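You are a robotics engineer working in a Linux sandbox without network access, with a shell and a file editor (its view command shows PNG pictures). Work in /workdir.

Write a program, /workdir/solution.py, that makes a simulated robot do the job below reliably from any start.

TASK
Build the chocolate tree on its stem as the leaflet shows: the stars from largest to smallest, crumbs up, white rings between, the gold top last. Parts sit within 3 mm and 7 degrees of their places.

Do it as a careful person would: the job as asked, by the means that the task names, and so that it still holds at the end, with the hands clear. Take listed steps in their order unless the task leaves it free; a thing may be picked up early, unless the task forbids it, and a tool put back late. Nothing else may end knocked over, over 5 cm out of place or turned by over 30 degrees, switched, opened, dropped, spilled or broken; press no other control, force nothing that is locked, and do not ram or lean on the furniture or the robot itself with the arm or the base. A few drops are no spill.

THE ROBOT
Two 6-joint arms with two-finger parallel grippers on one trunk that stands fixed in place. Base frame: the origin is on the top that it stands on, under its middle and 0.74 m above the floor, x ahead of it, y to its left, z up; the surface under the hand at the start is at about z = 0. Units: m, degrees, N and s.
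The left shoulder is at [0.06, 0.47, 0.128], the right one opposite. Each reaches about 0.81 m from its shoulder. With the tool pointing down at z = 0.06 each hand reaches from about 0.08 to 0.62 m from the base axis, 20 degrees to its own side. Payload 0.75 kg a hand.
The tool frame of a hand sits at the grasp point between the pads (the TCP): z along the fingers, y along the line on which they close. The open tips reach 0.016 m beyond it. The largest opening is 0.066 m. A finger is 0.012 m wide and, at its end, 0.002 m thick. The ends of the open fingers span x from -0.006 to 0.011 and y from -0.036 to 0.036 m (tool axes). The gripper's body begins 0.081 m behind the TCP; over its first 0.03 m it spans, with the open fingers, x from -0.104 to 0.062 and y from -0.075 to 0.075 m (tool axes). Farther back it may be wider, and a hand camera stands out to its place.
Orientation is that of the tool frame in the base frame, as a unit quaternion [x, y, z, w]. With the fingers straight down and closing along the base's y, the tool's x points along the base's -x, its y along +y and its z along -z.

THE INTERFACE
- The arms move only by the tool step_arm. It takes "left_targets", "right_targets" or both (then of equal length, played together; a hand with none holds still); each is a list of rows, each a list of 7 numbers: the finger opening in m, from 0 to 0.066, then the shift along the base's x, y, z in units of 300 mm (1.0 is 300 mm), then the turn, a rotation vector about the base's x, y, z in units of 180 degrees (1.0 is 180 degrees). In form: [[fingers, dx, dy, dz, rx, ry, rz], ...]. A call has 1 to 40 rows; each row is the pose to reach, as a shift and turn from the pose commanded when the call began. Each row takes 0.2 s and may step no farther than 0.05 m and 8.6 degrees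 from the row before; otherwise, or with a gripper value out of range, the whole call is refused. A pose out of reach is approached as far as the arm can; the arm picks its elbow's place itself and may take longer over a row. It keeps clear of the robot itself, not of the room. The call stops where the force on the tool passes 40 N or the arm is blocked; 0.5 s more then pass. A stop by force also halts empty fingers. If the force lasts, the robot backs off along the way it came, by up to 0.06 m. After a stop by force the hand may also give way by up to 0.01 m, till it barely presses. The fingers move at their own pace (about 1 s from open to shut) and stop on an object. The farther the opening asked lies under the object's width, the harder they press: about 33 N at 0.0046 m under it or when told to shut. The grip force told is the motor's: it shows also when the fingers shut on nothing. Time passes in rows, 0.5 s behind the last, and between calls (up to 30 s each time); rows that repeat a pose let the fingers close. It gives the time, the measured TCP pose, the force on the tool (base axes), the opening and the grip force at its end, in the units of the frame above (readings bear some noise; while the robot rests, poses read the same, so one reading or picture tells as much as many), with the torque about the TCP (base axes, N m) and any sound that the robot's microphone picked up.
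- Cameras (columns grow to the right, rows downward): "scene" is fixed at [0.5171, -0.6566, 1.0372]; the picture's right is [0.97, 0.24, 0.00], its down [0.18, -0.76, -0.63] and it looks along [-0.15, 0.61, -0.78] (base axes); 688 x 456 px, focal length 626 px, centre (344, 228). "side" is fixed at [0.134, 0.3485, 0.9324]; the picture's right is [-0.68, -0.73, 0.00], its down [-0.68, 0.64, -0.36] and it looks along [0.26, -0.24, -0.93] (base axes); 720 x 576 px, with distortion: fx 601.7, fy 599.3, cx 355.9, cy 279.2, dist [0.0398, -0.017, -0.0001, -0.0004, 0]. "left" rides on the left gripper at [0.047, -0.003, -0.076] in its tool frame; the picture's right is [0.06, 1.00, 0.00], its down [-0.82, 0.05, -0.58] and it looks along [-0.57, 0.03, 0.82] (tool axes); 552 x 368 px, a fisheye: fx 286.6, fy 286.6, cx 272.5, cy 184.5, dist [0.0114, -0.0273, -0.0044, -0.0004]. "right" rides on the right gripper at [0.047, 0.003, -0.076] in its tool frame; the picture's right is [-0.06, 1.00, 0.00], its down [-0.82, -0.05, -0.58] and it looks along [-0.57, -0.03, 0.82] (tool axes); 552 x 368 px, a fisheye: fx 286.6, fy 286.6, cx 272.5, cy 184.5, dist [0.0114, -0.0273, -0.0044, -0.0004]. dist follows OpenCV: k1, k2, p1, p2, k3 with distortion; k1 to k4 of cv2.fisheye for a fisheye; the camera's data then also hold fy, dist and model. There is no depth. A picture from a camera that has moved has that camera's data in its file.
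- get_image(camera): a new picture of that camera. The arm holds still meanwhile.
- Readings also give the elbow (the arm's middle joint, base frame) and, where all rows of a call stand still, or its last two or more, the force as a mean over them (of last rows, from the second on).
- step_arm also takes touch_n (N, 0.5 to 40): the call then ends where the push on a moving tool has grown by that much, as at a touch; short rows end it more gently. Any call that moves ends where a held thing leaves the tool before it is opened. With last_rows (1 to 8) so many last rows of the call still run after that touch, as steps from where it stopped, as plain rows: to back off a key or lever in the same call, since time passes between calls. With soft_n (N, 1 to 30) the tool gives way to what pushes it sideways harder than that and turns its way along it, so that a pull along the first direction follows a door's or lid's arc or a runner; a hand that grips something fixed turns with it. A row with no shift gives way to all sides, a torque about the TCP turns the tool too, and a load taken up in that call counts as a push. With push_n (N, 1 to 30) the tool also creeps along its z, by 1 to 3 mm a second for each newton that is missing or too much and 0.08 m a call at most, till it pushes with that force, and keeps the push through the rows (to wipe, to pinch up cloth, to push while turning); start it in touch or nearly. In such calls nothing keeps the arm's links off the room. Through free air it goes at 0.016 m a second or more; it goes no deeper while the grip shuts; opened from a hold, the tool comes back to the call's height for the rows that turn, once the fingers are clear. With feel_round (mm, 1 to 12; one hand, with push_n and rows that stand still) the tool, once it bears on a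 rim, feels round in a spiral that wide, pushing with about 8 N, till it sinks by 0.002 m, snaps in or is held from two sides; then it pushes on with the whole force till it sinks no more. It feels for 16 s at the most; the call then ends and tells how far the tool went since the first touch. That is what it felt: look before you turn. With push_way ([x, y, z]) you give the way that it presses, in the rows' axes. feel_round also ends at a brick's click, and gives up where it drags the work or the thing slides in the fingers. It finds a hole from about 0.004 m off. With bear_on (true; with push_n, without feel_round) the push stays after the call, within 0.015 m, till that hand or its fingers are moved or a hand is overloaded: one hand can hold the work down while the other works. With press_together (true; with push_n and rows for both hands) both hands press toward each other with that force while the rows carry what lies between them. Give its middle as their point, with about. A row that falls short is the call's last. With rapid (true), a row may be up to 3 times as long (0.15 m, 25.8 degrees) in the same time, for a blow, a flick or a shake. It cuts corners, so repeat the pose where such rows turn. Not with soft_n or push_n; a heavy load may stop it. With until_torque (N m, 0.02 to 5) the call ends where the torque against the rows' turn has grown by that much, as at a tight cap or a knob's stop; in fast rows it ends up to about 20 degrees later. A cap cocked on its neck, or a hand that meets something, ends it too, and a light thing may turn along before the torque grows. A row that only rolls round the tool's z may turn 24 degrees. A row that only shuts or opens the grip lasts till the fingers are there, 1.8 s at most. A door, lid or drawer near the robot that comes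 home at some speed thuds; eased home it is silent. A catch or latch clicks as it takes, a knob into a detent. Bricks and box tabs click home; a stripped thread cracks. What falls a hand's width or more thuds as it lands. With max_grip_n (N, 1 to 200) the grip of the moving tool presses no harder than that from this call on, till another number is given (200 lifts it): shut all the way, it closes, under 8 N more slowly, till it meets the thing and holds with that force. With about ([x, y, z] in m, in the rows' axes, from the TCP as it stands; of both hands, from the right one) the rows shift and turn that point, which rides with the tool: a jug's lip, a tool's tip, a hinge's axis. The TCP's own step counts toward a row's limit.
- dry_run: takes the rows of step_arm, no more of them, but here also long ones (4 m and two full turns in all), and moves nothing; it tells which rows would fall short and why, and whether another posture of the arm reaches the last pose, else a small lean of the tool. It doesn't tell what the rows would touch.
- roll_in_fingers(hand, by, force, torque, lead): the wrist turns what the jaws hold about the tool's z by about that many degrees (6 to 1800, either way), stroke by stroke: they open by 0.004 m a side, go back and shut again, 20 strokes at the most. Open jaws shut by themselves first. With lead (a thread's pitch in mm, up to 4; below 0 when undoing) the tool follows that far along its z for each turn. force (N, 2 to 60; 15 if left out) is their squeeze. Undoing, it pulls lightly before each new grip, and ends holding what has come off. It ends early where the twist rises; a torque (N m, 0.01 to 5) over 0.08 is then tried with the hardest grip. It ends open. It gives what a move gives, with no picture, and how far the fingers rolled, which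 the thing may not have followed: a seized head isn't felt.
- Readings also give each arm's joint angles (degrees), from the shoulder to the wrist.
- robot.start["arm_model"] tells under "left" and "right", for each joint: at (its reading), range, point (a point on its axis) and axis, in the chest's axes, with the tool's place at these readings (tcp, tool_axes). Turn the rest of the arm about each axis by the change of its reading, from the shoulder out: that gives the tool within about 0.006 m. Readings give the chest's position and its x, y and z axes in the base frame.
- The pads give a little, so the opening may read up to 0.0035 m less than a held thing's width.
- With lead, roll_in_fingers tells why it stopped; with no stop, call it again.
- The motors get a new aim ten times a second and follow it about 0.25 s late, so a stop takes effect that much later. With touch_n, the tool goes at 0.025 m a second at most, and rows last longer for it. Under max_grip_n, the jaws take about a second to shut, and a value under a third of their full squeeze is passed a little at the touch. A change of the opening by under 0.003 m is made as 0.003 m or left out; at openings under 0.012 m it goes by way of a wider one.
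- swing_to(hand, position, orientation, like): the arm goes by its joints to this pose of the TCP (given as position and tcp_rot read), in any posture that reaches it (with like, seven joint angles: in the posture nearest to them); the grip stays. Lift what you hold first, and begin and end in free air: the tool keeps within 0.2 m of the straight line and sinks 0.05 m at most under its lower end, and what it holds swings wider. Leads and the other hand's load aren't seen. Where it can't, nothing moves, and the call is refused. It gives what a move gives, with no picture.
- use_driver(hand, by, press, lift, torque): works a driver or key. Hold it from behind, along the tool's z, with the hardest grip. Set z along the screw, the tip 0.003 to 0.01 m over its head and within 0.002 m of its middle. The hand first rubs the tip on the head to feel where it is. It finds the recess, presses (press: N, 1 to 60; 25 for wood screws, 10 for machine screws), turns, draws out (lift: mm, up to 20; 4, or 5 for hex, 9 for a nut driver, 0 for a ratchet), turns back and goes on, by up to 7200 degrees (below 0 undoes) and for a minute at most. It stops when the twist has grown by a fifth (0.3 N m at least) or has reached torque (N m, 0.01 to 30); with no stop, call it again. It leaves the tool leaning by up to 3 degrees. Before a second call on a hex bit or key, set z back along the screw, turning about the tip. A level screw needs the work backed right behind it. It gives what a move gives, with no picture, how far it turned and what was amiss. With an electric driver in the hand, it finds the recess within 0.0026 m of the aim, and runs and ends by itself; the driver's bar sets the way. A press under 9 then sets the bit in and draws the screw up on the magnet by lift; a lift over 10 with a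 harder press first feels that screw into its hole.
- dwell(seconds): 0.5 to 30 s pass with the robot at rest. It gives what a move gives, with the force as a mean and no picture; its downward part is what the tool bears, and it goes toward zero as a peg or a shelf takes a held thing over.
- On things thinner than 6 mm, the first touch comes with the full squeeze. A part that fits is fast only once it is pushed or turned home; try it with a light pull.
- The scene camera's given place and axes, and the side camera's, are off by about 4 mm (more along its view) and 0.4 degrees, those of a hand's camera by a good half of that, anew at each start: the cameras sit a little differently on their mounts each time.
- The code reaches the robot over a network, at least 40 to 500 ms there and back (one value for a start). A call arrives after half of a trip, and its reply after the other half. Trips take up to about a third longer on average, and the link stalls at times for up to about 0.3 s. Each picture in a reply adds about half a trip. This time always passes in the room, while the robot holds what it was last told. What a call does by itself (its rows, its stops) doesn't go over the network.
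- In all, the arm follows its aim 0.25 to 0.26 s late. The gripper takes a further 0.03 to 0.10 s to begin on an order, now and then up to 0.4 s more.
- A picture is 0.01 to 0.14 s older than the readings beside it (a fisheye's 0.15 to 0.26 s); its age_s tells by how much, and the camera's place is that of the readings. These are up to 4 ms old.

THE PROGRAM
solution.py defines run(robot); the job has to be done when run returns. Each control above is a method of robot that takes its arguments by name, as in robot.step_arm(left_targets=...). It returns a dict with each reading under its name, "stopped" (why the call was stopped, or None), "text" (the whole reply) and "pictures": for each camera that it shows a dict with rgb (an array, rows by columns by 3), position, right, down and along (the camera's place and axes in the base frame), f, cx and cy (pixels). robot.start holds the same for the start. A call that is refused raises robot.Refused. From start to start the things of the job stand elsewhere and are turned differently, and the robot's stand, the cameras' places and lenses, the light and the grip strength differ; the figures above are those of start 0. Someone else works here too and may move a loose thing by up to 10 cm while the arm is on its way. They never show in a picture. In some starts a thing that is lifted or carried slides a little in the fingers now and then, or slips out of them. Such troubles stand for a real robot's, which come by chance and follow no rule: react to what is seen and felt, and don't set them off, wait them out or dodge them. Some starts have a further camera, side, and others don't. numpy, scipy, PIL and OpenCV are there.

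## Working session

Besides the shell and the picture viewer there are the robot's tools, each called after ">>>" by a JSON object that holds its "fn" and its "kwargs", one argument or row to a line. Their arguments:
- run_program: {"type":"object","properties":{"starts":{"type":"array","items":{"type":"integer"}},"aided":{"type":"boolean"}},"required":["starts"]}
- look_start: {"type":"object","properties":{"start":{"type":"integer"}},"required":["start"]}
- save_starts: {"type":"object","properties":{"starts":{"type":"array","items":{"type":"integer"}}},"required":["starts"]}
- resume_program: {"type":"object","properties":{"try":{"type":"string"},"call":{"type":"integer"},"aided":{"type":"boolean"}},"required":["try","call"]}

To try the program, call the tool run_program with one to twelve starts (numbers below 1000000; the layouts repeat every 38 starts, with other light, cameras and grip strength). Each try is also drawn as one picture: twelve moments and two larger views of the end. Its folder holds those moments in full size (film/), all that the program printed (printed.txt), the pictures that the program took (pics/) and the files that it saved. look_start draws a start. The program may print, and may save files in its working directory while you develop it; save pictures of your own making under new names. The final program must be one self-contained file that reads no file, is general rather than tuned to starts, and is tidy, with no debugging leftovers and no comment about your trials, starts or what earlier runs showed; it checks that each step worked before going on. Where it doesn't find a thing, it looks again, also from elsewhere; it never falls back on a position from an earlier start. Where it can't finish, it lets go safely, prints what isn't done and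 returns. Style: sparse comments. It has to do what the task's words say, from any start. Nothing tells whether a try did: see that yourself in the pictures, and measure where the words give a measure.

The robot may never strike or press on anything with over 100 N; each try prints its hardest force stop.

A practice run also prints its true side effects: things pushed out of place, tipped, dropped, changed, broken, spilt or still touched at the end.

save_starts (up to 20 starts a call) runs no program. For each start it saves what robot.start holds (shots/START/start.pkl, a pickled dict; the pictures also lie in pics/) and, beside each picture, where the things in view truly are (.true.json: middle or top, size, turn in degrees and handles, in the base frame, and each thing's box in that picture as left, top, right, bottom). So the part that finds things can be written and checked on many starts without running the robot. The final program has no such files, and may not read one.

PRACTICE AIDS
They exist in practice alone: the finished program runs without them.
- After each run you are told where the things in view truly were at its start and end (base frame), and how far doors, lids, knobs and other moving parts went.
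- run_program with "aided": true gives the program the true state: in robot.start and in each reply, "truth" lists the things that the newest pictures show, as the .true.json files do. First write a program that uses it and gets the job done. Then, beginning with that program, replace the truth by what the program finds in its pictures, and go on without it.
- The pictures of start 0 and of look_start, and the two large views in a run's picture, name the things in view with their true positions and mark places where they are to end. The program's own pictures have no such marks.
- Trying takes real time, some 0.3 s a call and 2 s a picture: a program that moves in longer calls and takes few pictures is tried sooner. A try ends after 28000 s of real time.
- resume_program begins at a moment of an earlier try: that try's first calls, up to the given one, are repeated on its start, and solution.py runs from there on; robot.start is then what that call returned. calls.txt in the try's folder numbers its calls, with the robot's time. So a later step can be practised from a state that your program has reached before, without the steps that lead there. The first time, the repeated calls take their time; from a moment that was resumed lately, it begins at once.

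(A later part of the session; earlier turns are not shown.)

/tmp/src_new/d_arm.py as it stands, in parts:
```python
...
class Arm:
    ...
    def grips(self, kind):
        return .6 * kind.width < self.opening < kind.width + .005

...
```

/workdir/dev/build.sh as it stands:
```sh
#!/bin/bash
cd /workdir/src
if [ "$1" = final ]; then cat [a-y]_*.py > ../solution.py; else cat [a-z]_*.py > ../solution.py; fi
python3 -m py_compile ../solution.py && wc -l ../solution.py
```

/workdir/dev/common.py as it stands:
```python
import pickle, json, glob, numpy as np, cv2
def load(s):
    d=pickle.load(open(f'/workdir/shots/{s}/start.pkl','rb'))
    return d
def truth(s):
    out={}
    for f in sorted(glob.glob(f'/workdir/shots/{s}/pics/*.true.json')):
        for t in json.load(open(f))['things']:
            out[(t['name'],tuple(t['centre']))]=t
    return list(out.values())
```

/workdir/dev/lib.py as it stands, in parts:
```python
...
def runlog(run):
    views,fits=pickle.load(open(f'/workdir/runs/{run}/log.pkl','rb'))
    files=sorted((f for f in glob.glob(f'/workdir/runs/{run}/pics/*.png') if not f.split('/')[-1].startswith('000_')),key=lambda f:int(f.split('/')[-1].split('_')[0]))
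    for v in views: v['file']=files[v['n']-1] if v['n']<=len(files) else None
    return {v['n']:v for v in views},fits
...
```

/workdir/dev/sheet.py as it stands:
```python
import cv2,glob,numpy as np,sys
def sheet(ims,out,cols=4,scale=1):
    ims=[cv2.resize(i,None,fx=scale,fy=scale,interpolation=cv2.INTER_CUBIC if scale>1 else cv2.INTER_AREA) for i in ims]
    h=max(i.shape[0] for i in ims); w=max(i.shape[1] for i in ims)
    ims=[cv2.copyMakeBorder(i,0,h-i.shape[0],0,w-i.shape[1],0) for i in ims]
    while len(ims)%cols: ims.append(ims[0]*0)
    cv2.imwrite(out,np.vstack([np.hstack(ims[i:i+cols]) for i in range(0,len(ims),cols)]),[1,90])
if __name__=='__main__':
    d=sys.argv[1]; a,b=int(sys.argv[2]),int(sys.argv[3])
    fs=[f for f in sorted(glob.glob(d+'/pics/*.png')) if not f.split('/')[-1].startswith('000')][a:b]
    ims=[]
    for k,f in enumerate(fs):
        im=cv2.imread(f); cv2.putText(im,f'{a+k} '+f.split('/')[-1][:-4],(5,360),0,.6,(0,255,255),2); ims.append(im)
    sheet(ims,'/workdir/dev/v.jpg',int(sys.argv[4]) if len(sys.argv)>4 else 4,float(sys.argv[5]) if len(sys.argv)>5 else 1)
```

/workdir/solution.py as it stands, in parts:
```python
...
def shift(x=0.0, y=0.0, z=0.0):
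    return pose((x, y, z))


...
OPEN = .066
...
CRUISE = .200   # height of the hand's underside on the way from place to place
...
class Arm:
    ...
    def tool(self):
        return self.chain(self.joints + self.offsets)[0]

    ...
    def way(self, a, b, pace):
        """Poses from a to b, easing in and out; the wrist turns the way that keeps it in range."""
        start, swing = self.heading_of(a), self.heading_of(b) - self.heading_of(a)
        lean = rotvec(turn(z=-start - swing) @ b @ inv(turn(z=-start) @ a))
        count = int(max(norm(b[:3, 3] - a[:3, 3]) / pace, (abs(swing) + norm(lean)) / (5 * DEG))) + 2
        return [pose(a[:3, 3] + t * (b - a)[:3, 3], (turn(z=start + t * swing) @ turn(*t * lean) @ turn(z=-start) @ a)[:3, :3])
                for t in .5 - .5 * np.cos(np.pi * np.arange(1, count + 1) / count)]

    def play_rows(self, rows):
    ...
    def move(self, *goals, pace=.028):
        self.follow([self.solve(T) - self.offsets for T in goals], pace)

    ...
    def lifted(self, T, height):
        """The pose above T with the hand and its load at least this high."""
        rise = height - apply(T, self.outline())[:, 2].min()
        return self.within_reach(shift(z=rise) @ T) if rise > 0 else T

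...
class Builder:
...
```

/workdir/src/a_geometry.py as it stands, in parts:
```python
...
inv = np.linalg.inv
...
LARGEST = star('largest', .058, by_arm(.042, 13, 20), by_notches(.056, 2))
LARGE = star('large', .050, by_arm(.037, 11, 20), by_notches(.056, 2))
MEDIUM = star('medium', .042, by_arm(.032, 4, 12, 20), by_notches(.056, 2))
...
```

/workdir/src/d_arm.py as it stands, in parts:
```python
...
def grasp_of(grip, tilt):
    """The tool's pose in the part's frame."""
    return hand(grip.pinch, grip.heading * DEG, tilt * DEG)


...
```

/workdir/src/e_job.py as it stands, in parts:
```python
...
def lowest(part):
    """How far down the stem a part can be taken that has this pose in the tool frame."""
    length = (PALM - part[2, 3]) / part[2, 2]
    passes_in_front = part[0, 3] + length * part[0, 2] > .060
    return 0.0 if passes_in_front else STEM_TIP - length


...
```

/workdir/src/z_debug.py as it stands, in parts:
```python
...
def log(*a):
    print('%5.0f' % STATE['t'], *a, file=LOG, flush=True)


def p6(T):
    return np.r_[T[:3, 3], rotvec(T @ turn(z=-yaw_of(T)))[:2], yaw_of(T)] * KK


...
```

```bash
cd /workdir/dev; cat >> ../src/z_debug.py <<'EOF'

DROP = ()
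MODES = {}
_travel = Builder.travel
_dropped = []


def travel(b, arm, T):
    import sys
    n = len(b.tree.stack)
    if arm.held and n in DROP and n not in _dropped and sys._getframe(1).f_code.co_name == 'thread':
        _dropped.append(n); rng = np.random.default_rng(int(abs(arm.tool[0, 3]) * 1e6)); u = rng.uniform(-.4, 1)
        start = arm.lifted(arm.tool, CRUISE); way = arm.way(start, arm.lifted(T, CRUISE), .02)
        arm.move(*([shift(z=.1 * -u / .4) @ arm.tool] if u < 0 else [start, way[int(u * (len(way) - 1))]]))
        log('TEST drop', arm.held.kind.name, round(u, 2), p6(arm.tool @ arm.held.pose))
        arm.play_rows([[OPEN, 0, 0, 0, 0, 0, 0]] * 2)
    _travel(b, arm, T)


Builder.travel = travel
_run2 = run


def run(robot):
    from_start = round(robot.start['left_position'][0], 4)
    for x, code in MODES.items():
        if abs(x - from_start) < 2e-4: exec(code, globals()); log('MODE', code)
    _run2(robot)
EOF
cat > mode.py <<'EOF'
import sys
from common import load
m={load(int(a.split(':',1)[0]))['left_position'][0]:a.split(':',1)[1] for a in sys.argv[1:]}
open('/workdir/solution.py','a').write('\nMODES = %r\n'%m)
EOF
./build.sh; python3 mode.py '19:TEST=[SMALL,SMALLEST,TOP]' '20:TEST=[SMALLEST,TOP,SMALL]; BY_THE_FOOT[0].cost=9' '21:TEST=[TOP,SMALL,SMALLEST,MEDIUM]; BY_THE_FOOT[0].cost=9' '22:SKEW=10' '23:SKEW=20' '24:DROP=(0,3,6,9)' '25:DROP=(1,2,5,8)' '26:DROP=(4,7,9)'; tail -2 ../solution.py
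```

```text
1587 ../solution.py

MODES = {0.3434: 'TEST=[SMALL,SMALLEST,TOP]', 0.2868: 'TEST=[SMALLEST,TOP,SMALL]; BY_THE_FOOT[0].cost=9', 0.3262: 'TEST=[TOP,SMALL,SMALLEST,MEDIUM]; BY_THE_FOOT[0].cost=9', 0.376: 'SKEW=10', 0.3091: 'SKEW=20', 0.3: 'DROP=(0,3,6,9)', 0.3394: 'DROP=(1,2,5,8)', 0.3502: 'DROP=(4,7,9)'}
```

>>> {"fn": "run_program", "kwargs": {
  "starts": [19,20,21,22,23,24,25,26],
  "aided": true
}}

```text
start 19: the program ran to its end; ended at 942 s after 338 calls; force stops 0; side effects: none; picture: runs/013_start19/film.png
truly, at the start (base frame, m): chocolate tree stem middle [0.209, 0.0, 0.073], turned -84.0 degrees; largest chocolate star middle [0.259, 0.154, 0.006], turned -87.0 degrees; white chocolate ring middle [0.355, 0.064, 0.006], turned -77.0 degrees; large chocolate star middle [0.234, -0.184, 0.006], turned 150.0 degrees; white chocolate ring middle [0.419, -0.055, 0.006], turned -77.0 degrees; medium chocolate star middle [0.091, 0.247, 0.006], turned -88.0 degrees; white chocolate ring middle [0.397, 0.166, 0.006], turned -80.0 degrees; small chocolate star middle [0.247, -0.343, 0.006], turned 171.0 degrees; white chocolate ring middle [0.406, -0.146, 0.006], turned -100.0 degrees; smallest chocolate star middle [0.291, 0.312, 0.006], turned -27.0 degrees; gold tree top middle [0.337, -0.281, 0.026], turned -79.0 degrees; tree leaflet middle [0.583, -0.123, 0.133], turned -81.0 degrees
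truly, at the end (base frame, m): chocolate tree stem middle [0.209, 0.0, 0.073], turned -84.0 degrees; largest chocolate star middle [0.259, 0.154, 0.006], turned -87.0 degrees; white chocolate ring middle [0.355, 0.064, 0.006], turned -77.0 degrees; large chocolate star middle [0.234, -0.184, 0.006], turned 150.0 degrees; white chocolate ring middle [0.419, -0.055, 0.006], turned -77.0 degrees; medium chocolate star middle [0.091, 0.247, 0.006], turned -88.0 degrees; white chocolate ring middle [0.397, 0.166, 0.006], turned -80.0 degrees; small chocolate star middle [0.08, -0.179, 0.006], turned 71.0 degrees; white chocolate ring middle [0.406, -0.146, 0.006], turned -100.0 degrees; smallest chocolate star middle [0.2, 0.239, 0.006], turned 121.0 degrees; gold tree top middle [0.34, -0.074, 0.009], turned -89.0 degrees
Not on the stem: largest star, white ring, large star, white ring, medium star, white ring, small star, white ring, smallest star, gold top.
stack 0 t 942.1 troubles ['the gold top is no longer in its place']

start 20: the program ran to its end; ended at 990 s after 361 calls; force stops 0; side effects: none; picture: runs/013_start20/film.png
truly, at the start (base frame, m): chocolate tree stem middle [0.273, 0.132, 0.073], turned -94.0 degrees; largest chocolate star middle [0.28, 0.293, 0.006], turned -109.0 degrees; white chocolate ring middle [0.38, 0.187, 0.006], turned -58.0 degrees; large chocolate star middle [0.168, -0.025, 0.006], turned -109.0 degrees; white chocolate ring middle [0.421, 0.013, 0.006], turned -92.0 degrees; medium chocolate star middle [0.215, 0.456, 0.006], turned -67.0 degrees; white chocolate ring middle [0.437, 0.314, 0.006], turned -63.0 degrees; small chocolate star middle [0.303, -0.054, 0.006], turned -51.0 degrees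; white chocolate ring middle [0.418, -0.052, 0.006], turned -73.0 degrees; smallest chocolate star middle [0.351, 0.441, 0.006], turned -23.0 degrees; gold tree top middle [0.266, -0.16, 0.026], turned 47.0 degrees; tree leaflet middle [0.603, 0.19, 0.133], turned -86.0 degrees
truly, at the end (base frame, m): chocolate tree stem middle [0.273, 0.132, 0.073], turned -94.0 degrees; largest chocolate star middle [0.28, 0.293, 0.006], turned -109.0 degrees; white chocolate ring middle [0.38, 0.187, 0.006], turned -58.0 degrees; large chocolate star middle [0.168, -0.025, 0.006], turned -109.0 degrees; white chocolate ring middle [0.421, 0.013, 0.006], turned -92.0 degrees; medium chocolate star middle [0.215, 0.456, 0.006], turned -67.0 degrees; white chocolate ring middle [0.437, 0.314, 0.006], turned -63.0 degrees; small chocolate star middle [0.343, -0.047, 0.006], turned -48.0 degrees; white chocolate ring middle [0.418, -0.052, 0.006], turned -73.0 degrees; smallest chocolate star middle [0.076, 0.162, 0.006], turned -60.0 degrees; gold tree top middle [0.125, 0.083, 0.009], turned -164.0 degrees
Not on the stem: largest star, white ring, large star, white ring, medium star, white ring, small star, white ring, smallest star, gold top.
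stack 0 t 990.1 troubles ['the gold top is no longer in its place']

start 21: the program ran to its end; ended at 1306 s after 490 calls; force stops 0; side effects: none; picture: runs/013_start21/film.png
truly, at the start (base frame, m): chocolate tree stem middle [0.33, 0.09, 0.073], turned -88.0 degrees; largest chocolate star middle [0.267, 0.259, 0.006], turned -88.0 degrees; white chocolate ring middle [0.381, 0.211, 0.006], turned -171.0 degrees; large chocolate star middle [0.195, -0.058, 0.006], turned -75.0 degrees; white chocolate ring middle [0.3, -0.141, 0.006], turned 166.0 degrees; medium chocolate star middle [0.214, 0.425, 0.006], turned -66.0 degrees; white chocolate ring middle [0.448, 0.29, 0.006], turned -72.0 degrees; small chocolate star middle [0.31, -0.216, 0.006], turned -83.0 degrees; white chocolate ring middle [0.366, -0.102, 0.006], turned -110.0 degrees; smallest chocolate star middle [0.418, 0.398, 0.006], turned -66.0 degrees; gold tree top middle [0.491, -0.205, 0.026], turned -17.0 degrees; tree leaflet middle [0.607, 0.087, 0.133], turned -82.0 degrees
truly, at the end (base frame, m): chocolate tree stem middle [0.33, 0.09, 0.073], turned -88.0 degrees; largest chocolate star middle [0.267, 0.259, 0.006], turned -88.0 degrees; white chocolate ring middle [0.381, 0.211, 0.006], turned -171.0 degrees; large chocolate star middle [0.195, -0.058, 0.006], turned -75.0 degrees; white chocolate ring middle [0.3, -0.141, 0.006], turned 166.0 degrees; medium chocolate star middle [0.45, -0.025, 0.006], turned -112.0 degrees; white chocolate ring middle [0.448, 0.29, 0.006], turned -72.0 degrees; small chocolate star middle [0.134, 0.127, 0.006], turned -163.0 degrees; white chocolate ring middle [0.366, -0.102, 0.006], turned -110.0 degrees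; smallest chocolate star middle [0.082, 0.218, 0.006], turned -146.0 degrees; gold tree top middle [0.11, 0.01, 0.017], turned 99.0 degrees
Not on the stem: largest star, white ring, large star, white ring, medium star, white ring, small star, white ring, smallest star, gold top.
stack 0 t 1306.3 troubles ['the gold top is no longer in its place', 'the hand does not get down to the medium star']

start 22: the program ran to its end; ended at 1156 s after 486 calls; force stops 0; side effects: none; picture: runs/013_start22/film.png
truly, at the start (base frame, m): chocolate tree stem middle [0.225, 0.035, 0.073], turned -90.0 degrees; largest chocolate star middle [0.143, 0.186, 0.006], turned -80.0 degrees; white chocolate ring middle [0.277, 0.183, 0.006], turned -90.0 degrees; large chocolate star middle [0.174, -0.118, 0.006], turned -60.0 degrees; white chocolate ring middle [0.292, -0.066, 0.006], turned 154.0 degrees; medium chocolate star middle [0.156, 0.331, 0.006], turned -78.0 degrees; white chocolate ring middle [0.308, 0.254, 0.006], turned -86.0 degrees; small chocolate star middle [0.194, -0.279, 0.006], turned -71.0 degrees; white chocolate ring middle [0.303, -0.13, 0.006], turned -89.0 degrees; smallest chocolate star middle [0.368, 0.319, 0.006], turned 114.0 degrees; gold tree top middle [0.305, -0.245, 0.026], turned -86.0 degrees; tree leaflet middle [0.527, -0.036, 0.133], turned -99.0 degrees; pie dish middle [0.51, -0.48, 0.023], turned -90.0 degrees
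truly, at the end (base frame, m): chocolate tree stem middle [0.224, 0.035, 0.073], turned -90.0 degrees; largest chocolate star middle [0.224, 0.035, 0.036], turned -80.0 degrees; white chocolate ring middle [0.224, 0.036, 0.047], turned -86.0 degrees; large chocolate star middle [0.223, 0.036, 0.059], turned -60.0 degrees; white chocolate ring middle [0.292, -0.066, 0.006], turned 154.0 degrees; medium chocolate star middle [0.223, 0.036, 0.082], turned -149.0 degrees; white chocolate ring middle [0.223, 0.035, 0.07], turned -117.0 degrees; small chocolate star middle [0.194, -0.279, 0.006], turned -71.0 degrees; white chocolate ring middle [0.303, -0.13, 0.006], turned -89.0 degrees; smallest chocolate star middle [0.368, 0.319, 0.006], turned 114.0 degrees; gold tree top middle [0.305, -0.245, 0.026], turned -86.0 degrees; pie dish middle [0.51, -0.48, 0.023], turned -90.0 degrees; cereal bowl middle [0.56, 0.56, 0.034], turned -90.0 degrees
Not on the stem: white ring, small star, white ring, smallest star, gold top.
Not straight: the largest star is turned by 10 degrees.
stack 5 t 1155.8 troubles ['the largest star is out of reach', 'the largest star is out of reach', 'the largest star is out of reach', 'the fingers did not close on the medium star']

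start 23: the program ran to its end; ended at 1355 s after 671 calls; force stops 0; side effects: none; picture: runs/013_start23/film.png
truly, at the start (base frame, m): chocolate tree stem middle [0.275, 0.045, 0.073], turned -95.0 degrees; largest chocolate star middle [0.214, 0.198, 0.006], turned -88.0 degrees; white chocolate ring middle [0.307, 0.173, 0.006], turned -84.0 degrees; large chocolate star middle [0.12, -0.001, 0.006], turned -108.0 degrees; white chocolate ring middle [0.343, -0.067, 0.006], turned -54.0 degrees; medium chocolate star middle [0.2, 0.345, 0.006], turned -67.0 degrees; white chocolate ring middle [0.351, 0.283, 0.006], turned -75.0 degrees; small chocolate star middle [0.116, -0.139, 0.006], turned -15.0 degrees; white chocolate ring middle [0.201, -0.182, 0.006], turned -61.0 degrees; smallest chocolate star middle [0.457, 0.308, 0.006], turned 77.0 degrees; gold tree top middle [0.273, -0.24, 0.026], turned 127.0 degrees; tree leaflet middle [0.52, -0.041, 0.133], turned -87.0 degrees
truly, at the end (base frame, m): chocolate tree stem middle [0.277, 0.047, 0.073], turned -95.0 degrees; largest chocolate star middle [0.277, 0.048, 0.036], turned -16.0 degrees; white chocolate ring middle [0.277, 0.048, 0.07], turned -98.0 degrees; large chocolate star middle [0.277, 0.048, 0.059], turned -64.0 degrees; white chocolate ring middle [0.277, 0.047, 0.116], turned -97.0 degrees; medium chocolate star middle [0.277, 0.048, 0.081], turned 26.0 degrees; white chocolate ring middle [0.277, 0.048, 0.047], turned -68.0 degrees; small chocolate star middle [0.277, 0.048, 0.104], turned -67.0 degrees; white chocolate ring middle [0.277, 0.048, 0.093], turned -37.0 degrees; smallest chocolate star middle [0.277, 0.047, 0.127], turned 86.0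 degrees; gold tree top middle [0.277, 0.047, 0.158], turned 85.0 degrees; pie dish middle [0.56, -0.48, 0.023], turned -90.0 degrees
Not straight: the largest star is turned by 20 degrees.
stack 10 t 1354.9 troubles ['the largest star is out of reach', 'the largest star is out of reach', 'the largest star is out of reach']

start 24: the program ran to its end; ended at 2032 s after 956 calls; force stops 0; side effects: none; picture: runs/013_start24/film.png
truly, at the start (base frame, m): chocolate tree stem middle [0.334, 0.131, 0.073], turned -69.0 degrees; largest chocolate star middle [0.247, 0.299, 0.006], turned -93.0 degrees; white chocolate ring middle [0.338, 0.273, 0.006], turned -76.0 degrees; large chocolate star middle [0.268, -0.025, 0.006], turned -176.0 degrees; white chocolate ring middle [0.356, -0.005, 0.006], turned -71.0 degrees; medium chocolate star middle [0.234, 0.456, 0.006], turned -61.0 degrees; white chocolate ring middle [0.392, 0.289, 0.006], turned 125.0 degrees; small chocolate star middle [0.264, -0.159, 0.006], turned -50.0 degrees; white chocolate ring middle [0.381, -0.052, 0.006], turned -91.0 degrees; smallest chocolate star middle [0.485, 0.415, 0.006], turned -107.0 degrees; gold tree top middle [0.397, -0.163, 0.026], turned 11.0 degrees; tree leaflet middle [0.593, 0.085, 0.133], turned -102.0 degrees
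truly, at the end (base frame, m): chocolate tree stem middle [0.335, 0.129, 0.073], turned -69.0 degrees; largest chocolate star middle [0.334, 0.13, 0.036], turned -68.0 degrees; white chocolate ring middle [0.334, 0.129, 0.047], turned -96.0 degrees; large chocolate star middle [0.335, 0.13, 0.059], turned -161.0 degrees; white chocolate ring middle [0.335, 0.13, 0.116], turned -70.0 degrees; medium chocolate star middle [0.335, 0.13, 0.081], turned -130.0 degrees; white chocolate ring middle [0.335, 0.13, 0.07], turned -78.0 degrees; small chocolate star middle [0.335, 0.13, 0.104], turned 20.0 degrees; white chocolate ring middle [0.335, 0.13, 0.093], turned -92.0 degrees; smallest chocolate star middle [0.335, 0.13, 0.127], turned 170.0 degrees; gold tree top middle [0.335, 0.129, 0.158], turned 111.0 degrees
stack 10 t 2032.0 troubles ['the largest star slipped out of the fingers', 'the white ring is no longer in its place', 'the white ring slipped out of the fingers', 'the small star slipped out of the fingers', 'the small star is no longer in its place', 'the small star is no longer in its place', 'the small star is no longer in its place', 'the gold top slipped out of the fingers']

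start 25: the program ran to its end; ended at 2213 s after 913 calls; force stops 0; side effects: none; picture: runs/013_start25/film.png
truly, at the start (base frame, m): chocolate tree stem middle [0.172, -0.001, 0.073], turned -80.0 degrees; largest chocolate star middle [0.18, 0.15, 0.006], turned -90.0 degrees; white chocolate ring middle [0.271, 0.138, 0.006], turned 55.0 degrees; large chocolate star middle [0.198, -0.168, 0.006], turned -75.0 degrees; white chocolate ring middle [0.316, -0.027, 0.006], turned -70.0 degrees; medium chocolate star middle [0.144, 0.311, 0.006], turned -94.0 degrees; white chocolate ring middle [0.286, 0.082, 0.006], turned -102.0 degrees; small chocolate star middle [0.083, -0.228, 0.006], turned -50.0 degrees; white chocolate ring middle [0.31, -0.099, 0.006], turned -65.0 degrees; smallest chocolate star middle [0.369, 0.26, 0.006], turned -22.0 degrees; gold tree top middle [0.207, -0.329, 0.026], turned -148.0 degrees; tree leaflet middle [0.503, -0.095, 0.133], turned -107.0 degrees
truly, at the end (base frame, m): chocolate tree stem middle [0.171, 0.001, 0.073], turned -80.0 degrees; largest chocolate star middle [0.171, 0.001, 0.036], turned -81.0 degrees; white chocolate ring middle [0.171, 0.001, 0.047], turned 72.0 degrees; large chocolate star middle [0.172, 0.001, 0.059], turned -51.0 degrees; white chocolate ring middle [0.172, 0.002, 0.093], turned -157.0 degrees; medium chocolate star middle [0.172, 0.001, 0.081], turned -21.0 degrees; white chocolate ring middle [0.17, 0.043, 0.047], turned -132.0 degrees; small chocolate star middle [0.171, 0.001, 0.104], turned -50.0 degrees; white chocolate ring middle [0.172, 0.001, 0.07], turned -51.0 degrees; smallest chocolate star middle [0.369, 0.26, 0.006], turned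 -22.0 degrees; gold tree top middle [0.207, -0.329, 0.026], turned -148.0 degrees; cereal bowl middle [0.56, 0.51, 0.034], turned -90.0 degrees; tree leaflet middle [0.503, -0.095, 0.133], turned -107.0 degrees; pie dish middle [0.51, -0.53, 0.023], turned -90.0 degrees
Not on the stem: white ring, smallest star, gold top (the white ring is out of reach).
stack 7 t 2212.4 troubles ['the white ring is no longer in its place', 'the white ring slipped out of the fingers', 'the large star slipped out of the fingers', 'the white ring slipped out of the fingers', 'the white ring is out of reach', 'the white ring is out of reach', 'the white ring is out of reach', 'the white ring is out of reach', 'the white ring is out of reach', 'the white ring is out of reach', 'the white ring is out of reach', 'the white ring is no longer in its place', 'the white ring is out of reach', 'the white ring is out of reach', 'the white ring is out of reach', 'the white ring is out of reach', 'the white ring is out of reach', 'the white ring is out of reach']

start 26: the program ran to its end; ended at 1229 s after 596 calls; force stops 0; side effects: none; picture: runs/013_start26/film.png
truly, at the start (base frame, m): chocolate tree stem middle [0.276, -0.078, 0.073], turned -87.0 degrees; largest chocolate star middle [0.194, 0.088, 0.006], turned -100.0 degrees; white chocolate ring middle [0.397, 0.045, 0.006], turned -125.0 degrees; large chocolate star middle [0.288, -0.219, 0.006], turned -79.0 degrees; white chocolate ring middle [0.421, -0.111, 0.006], turned -109.0 degrees; medium chocolate star middle [0.239, 0.269, 0.006], turned -81.0 degrees; white chocolate ring middle [0.309, 0.114, 0.006], turned 145.0 degrees; small chocolate star middle [0.16, -0.208, 0.006], turned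 24.0 degrees; white chocolate ring middle [0.419, -0.178, 0.006], turned -103.0 degrees; smallest chocolate star middle [0.354, 0.192, 0.006], turned -67.0 degrees; gold tree top middle [0.335, -0.31, 0.026], turned -12.0 degrees; tree leaflet middle [0.596, -0.066, 0.133], turned -102.0 degrees
truly, at the end (base frame, m): chocolate tree stem middle [0.277, -0.077, 0.073], turned -87.0 degrees; largest chocolate star middle [0.278, -0.077, 0.036], turned -146.0 degrees; white chocolate ring middle [0.277, -0.077, 0.093], turned -133.0 degrees; large chocolate star middle [0.277, -0.078, 0.059], turned -57.0 degrees; white chocolate ring middle [0.277, -0.077, 0.047], turned -113.0 degrees; medium chocolate star middle [0.277, -0.078, 0.081], turned -87.0 degrees; white chocolate ring middle [0.277, -0.077, 0.116], turned -126.0 degrees; small chocolate star middle [0.277, -0.077, 0.104], turned 1.0 degrees; white chocolate ring middle [0.277, -0.077, 0.07], turned -139.0 degrees; smallest chocolate star middle [0.277, -0.077, 0.127], turned -86.0 degrees; gold tree top middle [0.277, -0.077, 0.158], turned 93.0 degrees
stack 10 t 1229.2 troubles ['the medium star slipped out of the fingers', 'the white ring slipped out of the fingers', 'the gold top slipped out of the fingers']
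```

```bash
cd /workdir/runs; for s in 19 20 21; do echo == $s; grep -h "TEST\|TRUTH\|TROUBLE\|REPLAN\|Error" 013_start$s/log.txt | cut -c1-170; done
```

```text
== 19
    0 MODE TEST=[SMALL,SMALLEST,TOP]
    6 TRUTH chocolate tree stem [209.   0.  73.] -84.0 0
  148 TEST small star
  204 TRUTH small chocolate star [ 246. -348.   40.] 170.0 1
  211 TRUTH small chocolate star [ 166. -249.  208.] 129.0 60
  218 TRUTH small chocolate star [ 115. -172.   88.] 110.0 114
  224 TEST release [ 119.2 -180.4   44.    13.5 -111.4    7.1] mid [ 114.6 -181.    42.1] [(array([ 111., -178.,   42.]), 110.0, 113)]
  226 TRUTH small chocolate star [  76. -184.    6.] 128.0 180
  304 TEST seen True [  76.6 -184.9   -1.2    0.1    0.1    7.7] [(array([  76., -184.,    6.]), 128.0, 180)]
  304 TEST plan 5.509080244291399 right [  94.  -182.    60.9  -12.7   99.2    7.3]
  341 TRUTH small chocolate star [  74. -189.   38.] 129.0 178
  348 TRUTH small chocolate star [ 113. -172.  238.] 88.0 70
  351 TRUTH small chocolate star [ 114. -172.   91.] 85.0 66
  353 TRUTH small chocolate star [ 113. -178.   67.] 84.0 67
  356 TEST release [ 118.8 -180.6   45.1   13.5 -111.1    7.2] mid [ 114.2 -181.2   43.3] [(array([ 112., -179.,   43.]), 84.0, 67)]
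  358 TRUTH small chocolate star [  80. -179.    6.] 71.0 0
  373 TEST seen False [  80.6 -179.1   -1.2    0.1    0.    10.9] [(array([  80., -179.,    6.]), 71.0, 0)]
  373 TEST smallest star
  422 TRUTH smallest chocolate star [288. 313.  35.] -27.0 1
  429 TRUTH smallest chocolate star [325.  91. 218.] -76.0 58
  435 TRUTH smallest chocolate star [ 312. -121.   86.] 62.0 113
  441 TEST release [ 305.4 -125.5   43.8 -100.4   49.2 -116. ] mid [ 307.4 -121.3   42. ] [(array([ 309., -117.,   40.]), 62.0, 112)]
  443 TRUTH smallest chocolate star [321. -90.   6.] 64.0 180
  525 TEST seen True [321.4 -91.8  -0.2  -0.   -0.    3. ] [(array([321., -90.,   6.]), 64.0, 180)]
  525 TEST plan 5.827055418311121 right [202.4 245.8  60.9 -88.3  47.   62. ]
  571 TRUTH smallest chocolate star [317. -93.  31.] 62.0 178
  577 TRUTH smallest chocolate star [289.  -5. 216.] 90.0 150
  580 TRUTH smallest chocolate star [288.  -1. 146.] 92.0 148
  586 TRUTH smallest chocolate star [223. 250. 124.] 139.0 70
  590 TRUTH smallest chocolate star [208. 260.  79.] 143.0 68
  594 TEST release [213.5 266.4  47.1  99.6 -47.9  64.3] mid [211.5 262.2  45.3] [(array([207., 263.,  43.]), 143.0, 69)]
  596 TRUTH smallest chocolate star [200. 239.   6.] 121.0 0
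  609 TEST seen False [203.4 238.5   0.1  -0.    0.   61. ] [(array([200., 239.,   6.]), 121.0, 0)]
  609 TEST gold top
  639 TRUTH gold tree top [ 334. -285.   56.] -80.0 2
  646 TRUTH gold tree top [ 348. -134.  227.] -152.0 48
  650 TRUTH gold tree top [352. -94.  72.] -174.0 62
  657 TEST release [370.8 -98.1   9.    5.2 -60.2   4.9] mid [356.  -99.3  17.5] [(array([348., -97.,  22.]), -174.0, 61)]
  662 TRUTH gold tree top [340. -74.   9.] -89.0 100
  721 TEST plan 5.542516073933915 right [ 115.9 -267.6   21.1  126.4  -60.2   64.5]
  754 TROUBLE call 271 the gold top is no longer in its place
== 20
    0 MODE TEST=[SMALLEST,TOP,SMALL]; BY_THE_FOOT[0].cost=9
    6 TRUTH chocolate tree stem [273. 132.  73.] -94.0 0
  156 TEST smallest star
  222 TRUTH smallest chocolate star [346. 440.  36.] -24.0 2
  228 TRUTH smallest chocolate star [162. 234. 227.] -85.0 85
  233 TRUTH smallest chocolate star [109. 160.  92.] -112.0 115
  235 TRUTH smallest chocolate star [103. 159.  67.] -110.0 113
  240 TEST release [ 117.3  160.    46.8  -14.7 -111.2   -7.9] mid [112.7 160.6  44.9] [(array([103., 161.,  42.]), -110.0, 113)]
  242 TRUTH smallest chocolate star [ 65. 164.   6.] -135.0 180
  321 TEST seen True [ 72.4 163.3  -1.6  -0.    0.   44.7] [(array([ 65., 164.,   6.]), -135.0, 180)]
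  321 TEST plan 5.722663555926195 left [ 94.  162.2  60.9  13.4  99.1  -7.7]
  357 TRUTH smallest chocolate star [ 64. 169.  36.] -136.0 178
  364 TRUTH smallest chocolate star [ 99. 154. 236.] -92.0 76
  367 TRUTH smallest chocolate star [104. 155.  91.] -85.0 66
  370 TRUTH smallest chocolate star [103. 160.  70.] -85.0 67
  374 TEST release [ 117.6  160.4   46.4  -14.3 -111.5   -7.5] mid [113.  161.1  44.5] [(array([103., 162.,  42.]), -84.0, 66)]
  376 TRUTH smallest chocolate star [ 76. 162.   6.] -60.0 0
  391 TEST seen False [ 83.1 161.7  -1.4  -0.   -0.   -0.4] [(array([ 76., 162.,   6.]), -60.0, 0)]
  391 TEST gold top
  424 TRUTH gold tree top [ 263. -164.   54.] 46.0 2
  431 TRUTH gold tree top [153.  86. 225.] 104.0 57
  434 TRUTH gold tree top [145. 102.  72.] 109.0 62
  437 TRUTH gold tree top [145. 101.  47.] 109.0 61
  441 TEST release [140.8 119.8  10.   55.7  22.9 112.3] mid [146.4 106.   18.5] [(array([142., 100.,  22.]), 109.0, 61)]
  445 TRUTH gold tree top [125.  83.   9.] -164.0 100
  499 TEST plan 8.464732480627756 right [ 101.   -90.4   21.1 -105.6   92.  -131.1]
  528 TROUBLE call 194 the gold top is no longer in its place
  666 TEST small star
  726 TRUTH small chocolate star [307. -14. 250.] 133.0 112
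  728 TRUTH small chocolate star [305. -14.  99.] 132.0 114
  731 TRUTH small chocolate star [306. -18.  67.] 130.0 113
  735 TEST release [303.7 -13.2  42.5  87.1  70.8 129. ] mid [306.6 -16.8  40.6] [(array([304., -18.,  40.]), 131.0, 113)]
  736 TRUTH small chocolate star [326. -43.   6.] 130.0 180
  903 TEST seen True [331.  -44.3  -0.2   0.   -0.1   9.5] [(array([326., -43.,   6.]), 130.0, 180)]
  903 TEST plan 5.244436610089139 right [340.1 -32.5  60.9 -77.8 -62.9 128.9]
  952 TRUTH small chocolate star [327. -12. 250.] -47.0 68
  954 TRUTH small chocolate star [325. -12. 101.] -47.0 66
  957 TRUTH small chocolate star [327. -20.  66.] -50.0 66
  960 TEST release [323.8 -13.6  44.9  87.7  70.1 128.7] mid [326.7 -17.2  43. ] [(array([324., -18.,  42.]), -50.0, 66)]
  961 TRUTH small chocolate star [343. -47.   6.] -48.0 0
  976 TEST seen False [348.  -48.3  -0.8   0.1  -0.1 131.9] [(array([343., -47.,   6.]), -48.0, 0)]
== 21
    0 MODE TEST=[TOP,SMALL,SMALLEST,MEDIUM]; BY_THE_FOOT[0].cost=9
    6 TRUTH chocolate tree stem [330.  90.  73.] -88.0 0
  156 TEST gold top
  220 TRUTH gold tree top [314.   2. 227.] 57.0 32
  226 TRUTH gold tree top [179. 178.  77.] 114.0 60
  228 TRUTH gold tree top [175. 175.  45.] 115.0 60
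  236 TEST release [161.2 199.9  10.3  55.4  26.4 115.5] mid [167.7 186.3  18.5] [(array([176., 176.,  21.]), 114.0, 65)]
  240 TRUTH gold tree top [176. 176.  17.] 115.0 76
  294 TEST plan 4.739216013893701 right [ 143.6   57.9   20.2  -21.7 -138.3   -8.9]
  353 TRUTH gold tree top [163. 139. 234.] 93.0 60
  359 TRUTH gold tree top [146. 121. 172.] 72.0 52
  362 TRUTH gold tree top [124.  61. 163.] 72.0 52
  367 TEST release [ 119.7   61.5  118.3  -21.4    9.5 -101.9] mid [122.6  70.1 130.9] [(array([124.,  61., 132.]), 71.0, 53)]
  368 TRUTH gold tree top [110.  10.  17.] 99.0 76
  377 TROUBLE call 145 the gold top is no longer in its place
  436 TEST small star
  484 TRUTH small chocolate star [ 308. -219.   34.] -83.0 2
  490 TRUTH small chocolate star [157. 108. 221.] -170.0 90
  494 TRUTH small chocolate star [115. 184.  85.] 134.0 113
  497 TRUTH small chocolate star [116. 180.  63.] 133.0 112
  500 TEST release [103.3 185.   42.6  82.9  75.3 132.1] mid [106.4 181.5  40.8] [(array([113., 178.,  37.]), 134.0, 112)]
  502 TRUTH small chocolate star [133. 159.   6.] 135.0 180
  578 TEST seen True [130.2 162.2   1.8   0.1   0.   14.7] [(array([133., 159.,   6.]), 135.0, 180)]
  578 TEST plan 4.793318542091274 left [ 125.8  123.2   60.9   20.2  -97.9 -168.4]
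  617 TRUTH small chocolate star [130. 164.  35.] 134.0 179
  624 TRUTH small chocolate star [148. 137. 215.] 82.0 136
  631 TRUTH small chocolate star [111. 110. 214.] -159.0 66
  632 TRUTH small chocolate star [111. 110.  91.] -159.0 65
  635 TRUTH small chocolate star [107. 116.  65.] -156.0 67
  638 TEST release [  99.6  119.9   45.2  -22.1  110.1 -168.5] mid [104.2 120.9  43.3] [(array([106., 117.,  41.]), -158.0, 67)]
  639 TRUTH small chocolate star [134. 127.   6.] -163.0 0
  655 TEST seen False [ 134.1  130.    -1.5   -0.1    0.  -163.1] [(array([134., 127.,   6.]), -163.0, 0)]
  655 TEST smallest star
  694 TRUTH smallest chocolate star [416. 398.  33.] -67.0 1
  696 TRUTH smallest chocolate star [429. 395. 195.] -66.0 1
  700 TRUTH smallest chocolate star [365. 376.  70.] -59.0 27
  706 TRUTH smallest chocolate star [160. 251.  83.] -64.0 97
  710 TRUTH smallest chocolate star [111. 237.  70.] -69.0 113
  714 TEST release [115.4 244.   46.8  63.8 -93.3  34.2] mid [111.6 241.4  44.8] [(array([110., 236.,  44.]), -69.0, 113)]
  716 TRUTH smallest chocolate star [ 89. 219.   6.] -84.0 180
  794 TEST seen True [ 89.  221.3  -1.6   0.1   0.   36.3] [(array([ 89., 219.,   6.]), -84.0, 180)]
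  794 TEST plan 5.893409008504229 left [ 96.7 231.   60.9 -56.1  82.8  34.1]
  825 TRUTH smallest chocolate star [ 88. 223.  38.] -84.0 178
  832 TRUTH smallest chocolate star [ 95. 207. 210.] -33.0 127
  838 TRUTH smallest chocolate star [116. 221. 227.] -149.0 70
  844 TRUTH smallest chocolate star [112. 235.  73.] -148.0 67
  848 TEST release [116.7 245.9  47.   63.4 -92.9  34.5] mid [112.9 243.2  45.1] [(array([111., 238.,  45.]), -146.0, 67)]
  850 TRUTH smallest chocolate star [ 82. 218.   6.] -146.0 0
  865 TEST seen False [ 81.7 219.6  -1.9   0.    0.   34.3] [(array([ 82., 218.,   6.]), -146.0, 0)]
  865 TEST medium star
  897 TRUTH medium chocolate star [209. 425.  40.] -66.0 1
  904 TRUTH medium chocolate star [449.  11. 223.] -95.0 112
  907 TRUTH medium chocolate star [466. -19.  75.] -97.0 121
  914 TEST release [ 467.2  -16.9   43.6   18.  -119.     8.6] mid [463.  -17.6  41.1] [(array([460., -22.,  39.]), -98.0, 121)]
  916 TRUTH medium chocolate star [450. -25.   6.] -112.0 180
 1102 TEST seen True [449.9 -22.4   1.    0.   -0.1   7.6] [(array([450., -25.,   6.]), -112.0, 180)]
 1102 TEST plan 6.5764128660066 left [413.3 -42.2  71.5 -12.2  91.2   7.6]
 1128 TROUBLE call 423 the hand does not get down to the medium star
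```

```bash
cd /workdir/runs; for s in 22; do echo == $s; grep -h "TEST\|TROUBLE\|PLAN\|Error\|STRAI\|STACK\|INSPECT" 013_start$s/log.txt | cut -c1-170; done
```

```text
== 22
  168 PLAN call 63 largest star left 0.016 tilt 13 cost 0.3 [138.7 187.3] False 
  290  STACK True [('largest star', np.float64(10.5))]
  290  INSPECT True 1 [ 0.   0.  30.   0.   0.  10.5] tree [223.4  34.9  -1.9   0.4   0.1  90.9]
  290 STRAIGHTEN largest star 10.476254181321838
  290 TROUBLE call 111 the largest star is out of reach
  348 STRAIGHTEN largest star 10.476254181321838
  348 TROUBLE call 138 the largest star is out of reach
  418 STRAIGHTEN largest star 10.476254181321838
  418 TROUBLE call 167 the largest star is out of reach
  489 PLAN call 196 white ring left 0.028 tilt -6 cost 0.0 [272.  183.9] False 
  572  STACK True [('largest star', np.float64(10.5)), ('white ring', np.float64(-0.0))]
  572  INSPECT True 2 [ 0.   0.  40.8  0.   0.  -0. ] tree [223.3  35.   -2.    0.3   0.   90.8]
  572 PLAN call 235 large star right 0.016 tilt 11 cost 0.1 [ 168.3 -119.6] False 
  646  STACK True [('white ring', np.float64(-0.0)), ('large star', np.float64(19.8))]
  646  INSPECT True 3 [ 0.   0.  52.8  0.   0.  19.8] tree [223.2  36.   -1.7  -0.4  -0.1  90.8]
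  646 STRAIGHTEN large star -10.246990673002436
  661  STACK True [('white ring', np.float64(-0.0)), ('large star', np.float64(19.7))]
  690  STACK True [('white ring', np.float64(-0.0)), ('large star', np.float64(29.9))]
  690 PLAN call 295 white ring left 0.028 tilt -6 cost 0.0 [303.2 256.3] False 
  768  STACK True [('large star', np.float64(30.0)), ('white ring', np.float64(0.0))]
  768  INSPECT True 4 [ 0.   0.  63.6  0.   0.   0. ] tree [223.3  35.4  -2.4   0.3   0.1  90.8]
  768 PLAN call 337 medium star left 0.056 tilt -8 cost 2.1 [147.2 328.3] False 
  789 TROUBLE call 349 the fingers did not close on the medium star
  850 PLAN call 377 medium star left 0.056 tilt -8 cost 2.3 [145.8 328.6] False 
  930  STACK True [('white ring', np.float64(0.0)), ('medium star', np.float64(6.5))]
  930  INSPECT True 5 [ 0.   0.  75.6  0.   0.   6.5] tree [222.1  34.9  -2.1   0.2   0.1  90.9]
  930 STRAIGHTEN medium star 6.5316163140472865
  936  STACK True [('white ring', np.float64(0.0)), ('medium star', np.float64(6.6))]
  974  STACK True [('white ring', np.float64(0.0)), ('medium star', np.float64(0.9))]
  974 PLAN call 435 white ring right 0.028 tilt 0 cost 1.1 [ 302.4 -129.1] False 
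  991 REPLAN True [ 296.1 -132.7   -8.7  -19.6   24.7   56.7]
  991 PLAN call 440 white ring right 0.028 tilt 0 cost 1.5 [288.7 -66.1] False 
 1000 REPLAN False [291.  -62.6   0.6  14.4  -4.8   1.8]
 1000 PLAN call 443 white ring right 0.028 tilt 0 cost 1.2 [291.  -62.6] False 
 1009 REPLAN False [289.8 -65.6   1.3  -0.   -0.    1.8]
 1009 PLAN call 446 white ring right 0.028 tilt 0 cost 1.6 [289.8 -65.6] False 
 1017 REPLAN False [289.6 -62.4  -0.   13.    2.4   1.3]
 1017 PLAN call 449 white ring right 0.028 tilt 0 cost 1.3 [289.6 -62.4] False 
 1026 REPLAN False [289.9 -64.9   1.   -0.   -0.    1.3]
 1026 PLAN call 452 white ring right 0.028 tilt 0 cost 1.6 [289.9 -64.9] False 
 1034 REPLAN False [289.8 -62.8   1.1  14.1  -0.1   1.4]
 1034 PLAN call 455 white ring right 0.028 tilt 0 cost 1.2 [289.8 -62.8] False 
 1043 REPLAN False [289.8 -65.4   1.3   0.   -0.    1.4]
 1043 PLAN call 458 white ring right 0.028 tilt 0 cost 1.6 [289.8 -65.4] False 
 1051 REPLAN True [291.4 -70.4  -8.6 -29.5  -2.9  83. ]
 1051 PLAN call 461 white ring left 0.028 tilt -22 cost 6.7 [291.4 -70.4] [ 106.  -209.4    5.6  -62.5   26.7 -113.1] FALLEN
 1097 REPLAN False [293.4 -64.8   3.5   0.    0.   83. ]
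 1097 PLAN call 466 white ring right 0.028 tilt 0 cost 1.1 [ 305.5 -128.9] False 
 1116 REPLAN True [ 299.9 -134.5   -9.7  -30.7    5.6   73.1]
 1116 PLAN call 471 white ring right 0.028 tilt 0 cost 1.7 [288.7 -65.5] False 
 1124 REPLAN False [290.1 -62.6   0.6  13.6   1.6  83.8]
 1124 PLAN call 474 white ring right 0.028 tilt 0 cost 1.2 [290.1 -62.6] False 
 1133 REPLAN False [289.9 -65.3   1.4  -0.   -0.   83.8]
 1133 PLAN call 477 white ring right 0.028 tilt 0 cost 1.6 [289.9 -65.3] False 
 1141 REPLAN False [289.9 -62.7   0.1  11.6   1.4  84.3]
```

```bash
cd /workdir/runs; sed -n '/^  768 PLAN/,/^  850 PLAN/p' 013_start22/log.txt | cut -c1-200 | head -30; sed -n '/^  974 PLAN/,/^ 1026 PLAN/p' 013_start22/log.txt | cut -c1-200; cat ../dev/show2.py; cd ../dev; python3 - <<'EOF'
from lib import *
views,fits=runlog('013_start22')
for n,v in views.items():
    if v['call']>=435: print(n,v['call'],v['arm'],v['file'].split('/')[-1])
for k in (LARGEST,LARGE,MEDIUM):
    print(k.name,[(t,round(lowest(inv(grasp_of(k.grips[0],t))),3)) for t in (4,11,13,20,25,30,35)])
EOF
```

```text
  768 PLAN call 337 medium star left 0.056 tilt -8 cost 2.1 [147.2 328.3] False 
  782    settle [ 0.9  0.1  0.2 -0.1 -0.4 -0.1]
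  782    #89 take_hold c1 n337 s0.83 [ 0.4 -0.1  0.6 -0.1 -0.2  0.1]
  784    grip 0.066 0.0659 0.0 [-0.2  0.2 -0.2  0.1  0.2  0. ]
  788    sink True 3 [ 0.  -0.3 -0.1] F [-0.1 -1.5  9.9]
  789    grip 0.0 0.0628 33.0 [-1.6 -0.4 -0.2 -0.1  0.1 -0.4]
  789 TROUBLE call 349 the fingers did not close on the medium star
  790    grip 0.066 0.0659 0.0 [ 1.5  0.2 -0.1 -0.1 -0.2 -0. ]
  797    grip 0.066 0.0659 0.2 [ 0.1 -0.1  0.3 -0.  -0.  -0. ]
  799    grip 0.066 0.0655 0.0 [0. 0. 0. 0. 0. 0.]
  850 map [('smallest star', [360.0, 320.0, -1.0, 55.0]), ('white ring', [302.0, -129.0, -2.0, 0.0]), ('white ring', [291.0, -62.0, -5.0, 1.0]), ('gold top', [302.0, -245.0, 0.0, 95.0]), ('small star'
  850 PLAN call 377 medium star left 0.056 tilt -8 cost 2.3 [145.8 328.6] False 
  974 PLAN call 435 white ring right 0.028 tilt 0 cost 1.1 [ 302.4 -129.1] False 
  991 REPLAN True [ 296.1 -132.7   -8.7  -19.6   24.7   56.7]
  991 PLAN call 440 white ring right 0.028 tilt 0 cost 1.5 [288.7 -66.1] False 
 1000 REPLAN False [291.  -62.6   0.6  14.4  -4.8   1.8]
 1000 PLAN call 443 white ring right 0.028 tilt 0 cost 1.2 [291.  -62.6] False 
 1009 REPLAN False [289.8 -65.6   1.3  -0.   -0.    1.8]
 1009 PLAN call 446 white ring right 0.028 tilt 0 cost 1.6 [289.8 -65.6] False 
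 1017 REPLAN False [289.6 -62.4  -0.   13.    2.4   1.3]
 1017 PLAN call 449 white ring right 0.028 tilt 0 cost 1.3 [289.6 -62.4] False 
 1026 REPLAN False [289.9 -64.9   1.   -0.   -0.    1.3]
 1026 PLAN call 452 white ring right 0.028 tilt 0 cost 1.6 [289.9 -64.9] False 
# show2.py RUN:n RUN:n ... ; env COLS, SC, RAW
from lib import *
import sys,os
ims=[]; cache={}
for a in sys.argv[1:]:
    r,n=a.split(':'); n=int(n); r=r.replace('_','_start')
    if r not in cache: cache[r]=runlog(r)
    views,fits=cache[r]; v=views[n]; view=getview(v); view.rgb=np.clip(view.rgb,0,9)**float(os.environ.get('G',1))
    best={}
    for m,w,p,o,s in fits:
        if m==n and s>best.get((w,p[0][0]),(-1,))[0]: best[(w,p[0][0])]=(s,p,o)
    ims.append(overlay(view,[] if os.environ.get('RAW') else [(p,o) for s,p,o in best.values()],float(os.environ.get('SC',1.3)),text=a+' '+' '.join('%.2f'%b[0] for b in best.values())))
sheet(ims,'v.jpg',int(os.environ.get('COLS',2)))
109 435 left 486_left.png
110 440 right 491_right.png
111 443 right 494_right.png
112 446 right 498_right.png
113 449 right 501_right.png
114 452 right 504_right.png
115 455 right 507_right.png
116 458 right 510_right.png
117 461 right 513_right.png
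118 466 left 519_left.png
119 471 right 524_right.png
120 474 right 527_right.png
121 477 right 530_right.png
122 480 right 533_right.png
largest star [(4, np.float64(0.058)), (11, np.float64(0.051)), (13, np.float64(0.049)), (20, np.float64(0.04)), (25, np.float64(0.033)), (30, np.float64(0.024)), (35, np.float64(0.013))]
large star [(4, np.float64(0.058)), (11, np.float64(0.052)), (13, np.float64(0.05)), (20, np.float64(0.042)), (25, np.float64(0.035)), (30, np.float64(0.027)), (35, np.float64(0.017))]
medium star [(4, np.float64(0.059)), (11, np.float64(0.053)), (13, np.float64(0.051)), (20, np.float64(0.044)), (25, np.float64(0.037)), (30, np.float64(0.03)), (35, np.float64(0.02))]
```

```bash
cd /workdir/dev; RAW=1 G=1 SC=1.3 python3 show2.py 013_22:110 013_22:111 013_22:112 013_22:117 013_22:89 013_22:118
```

```text
(no output)
```

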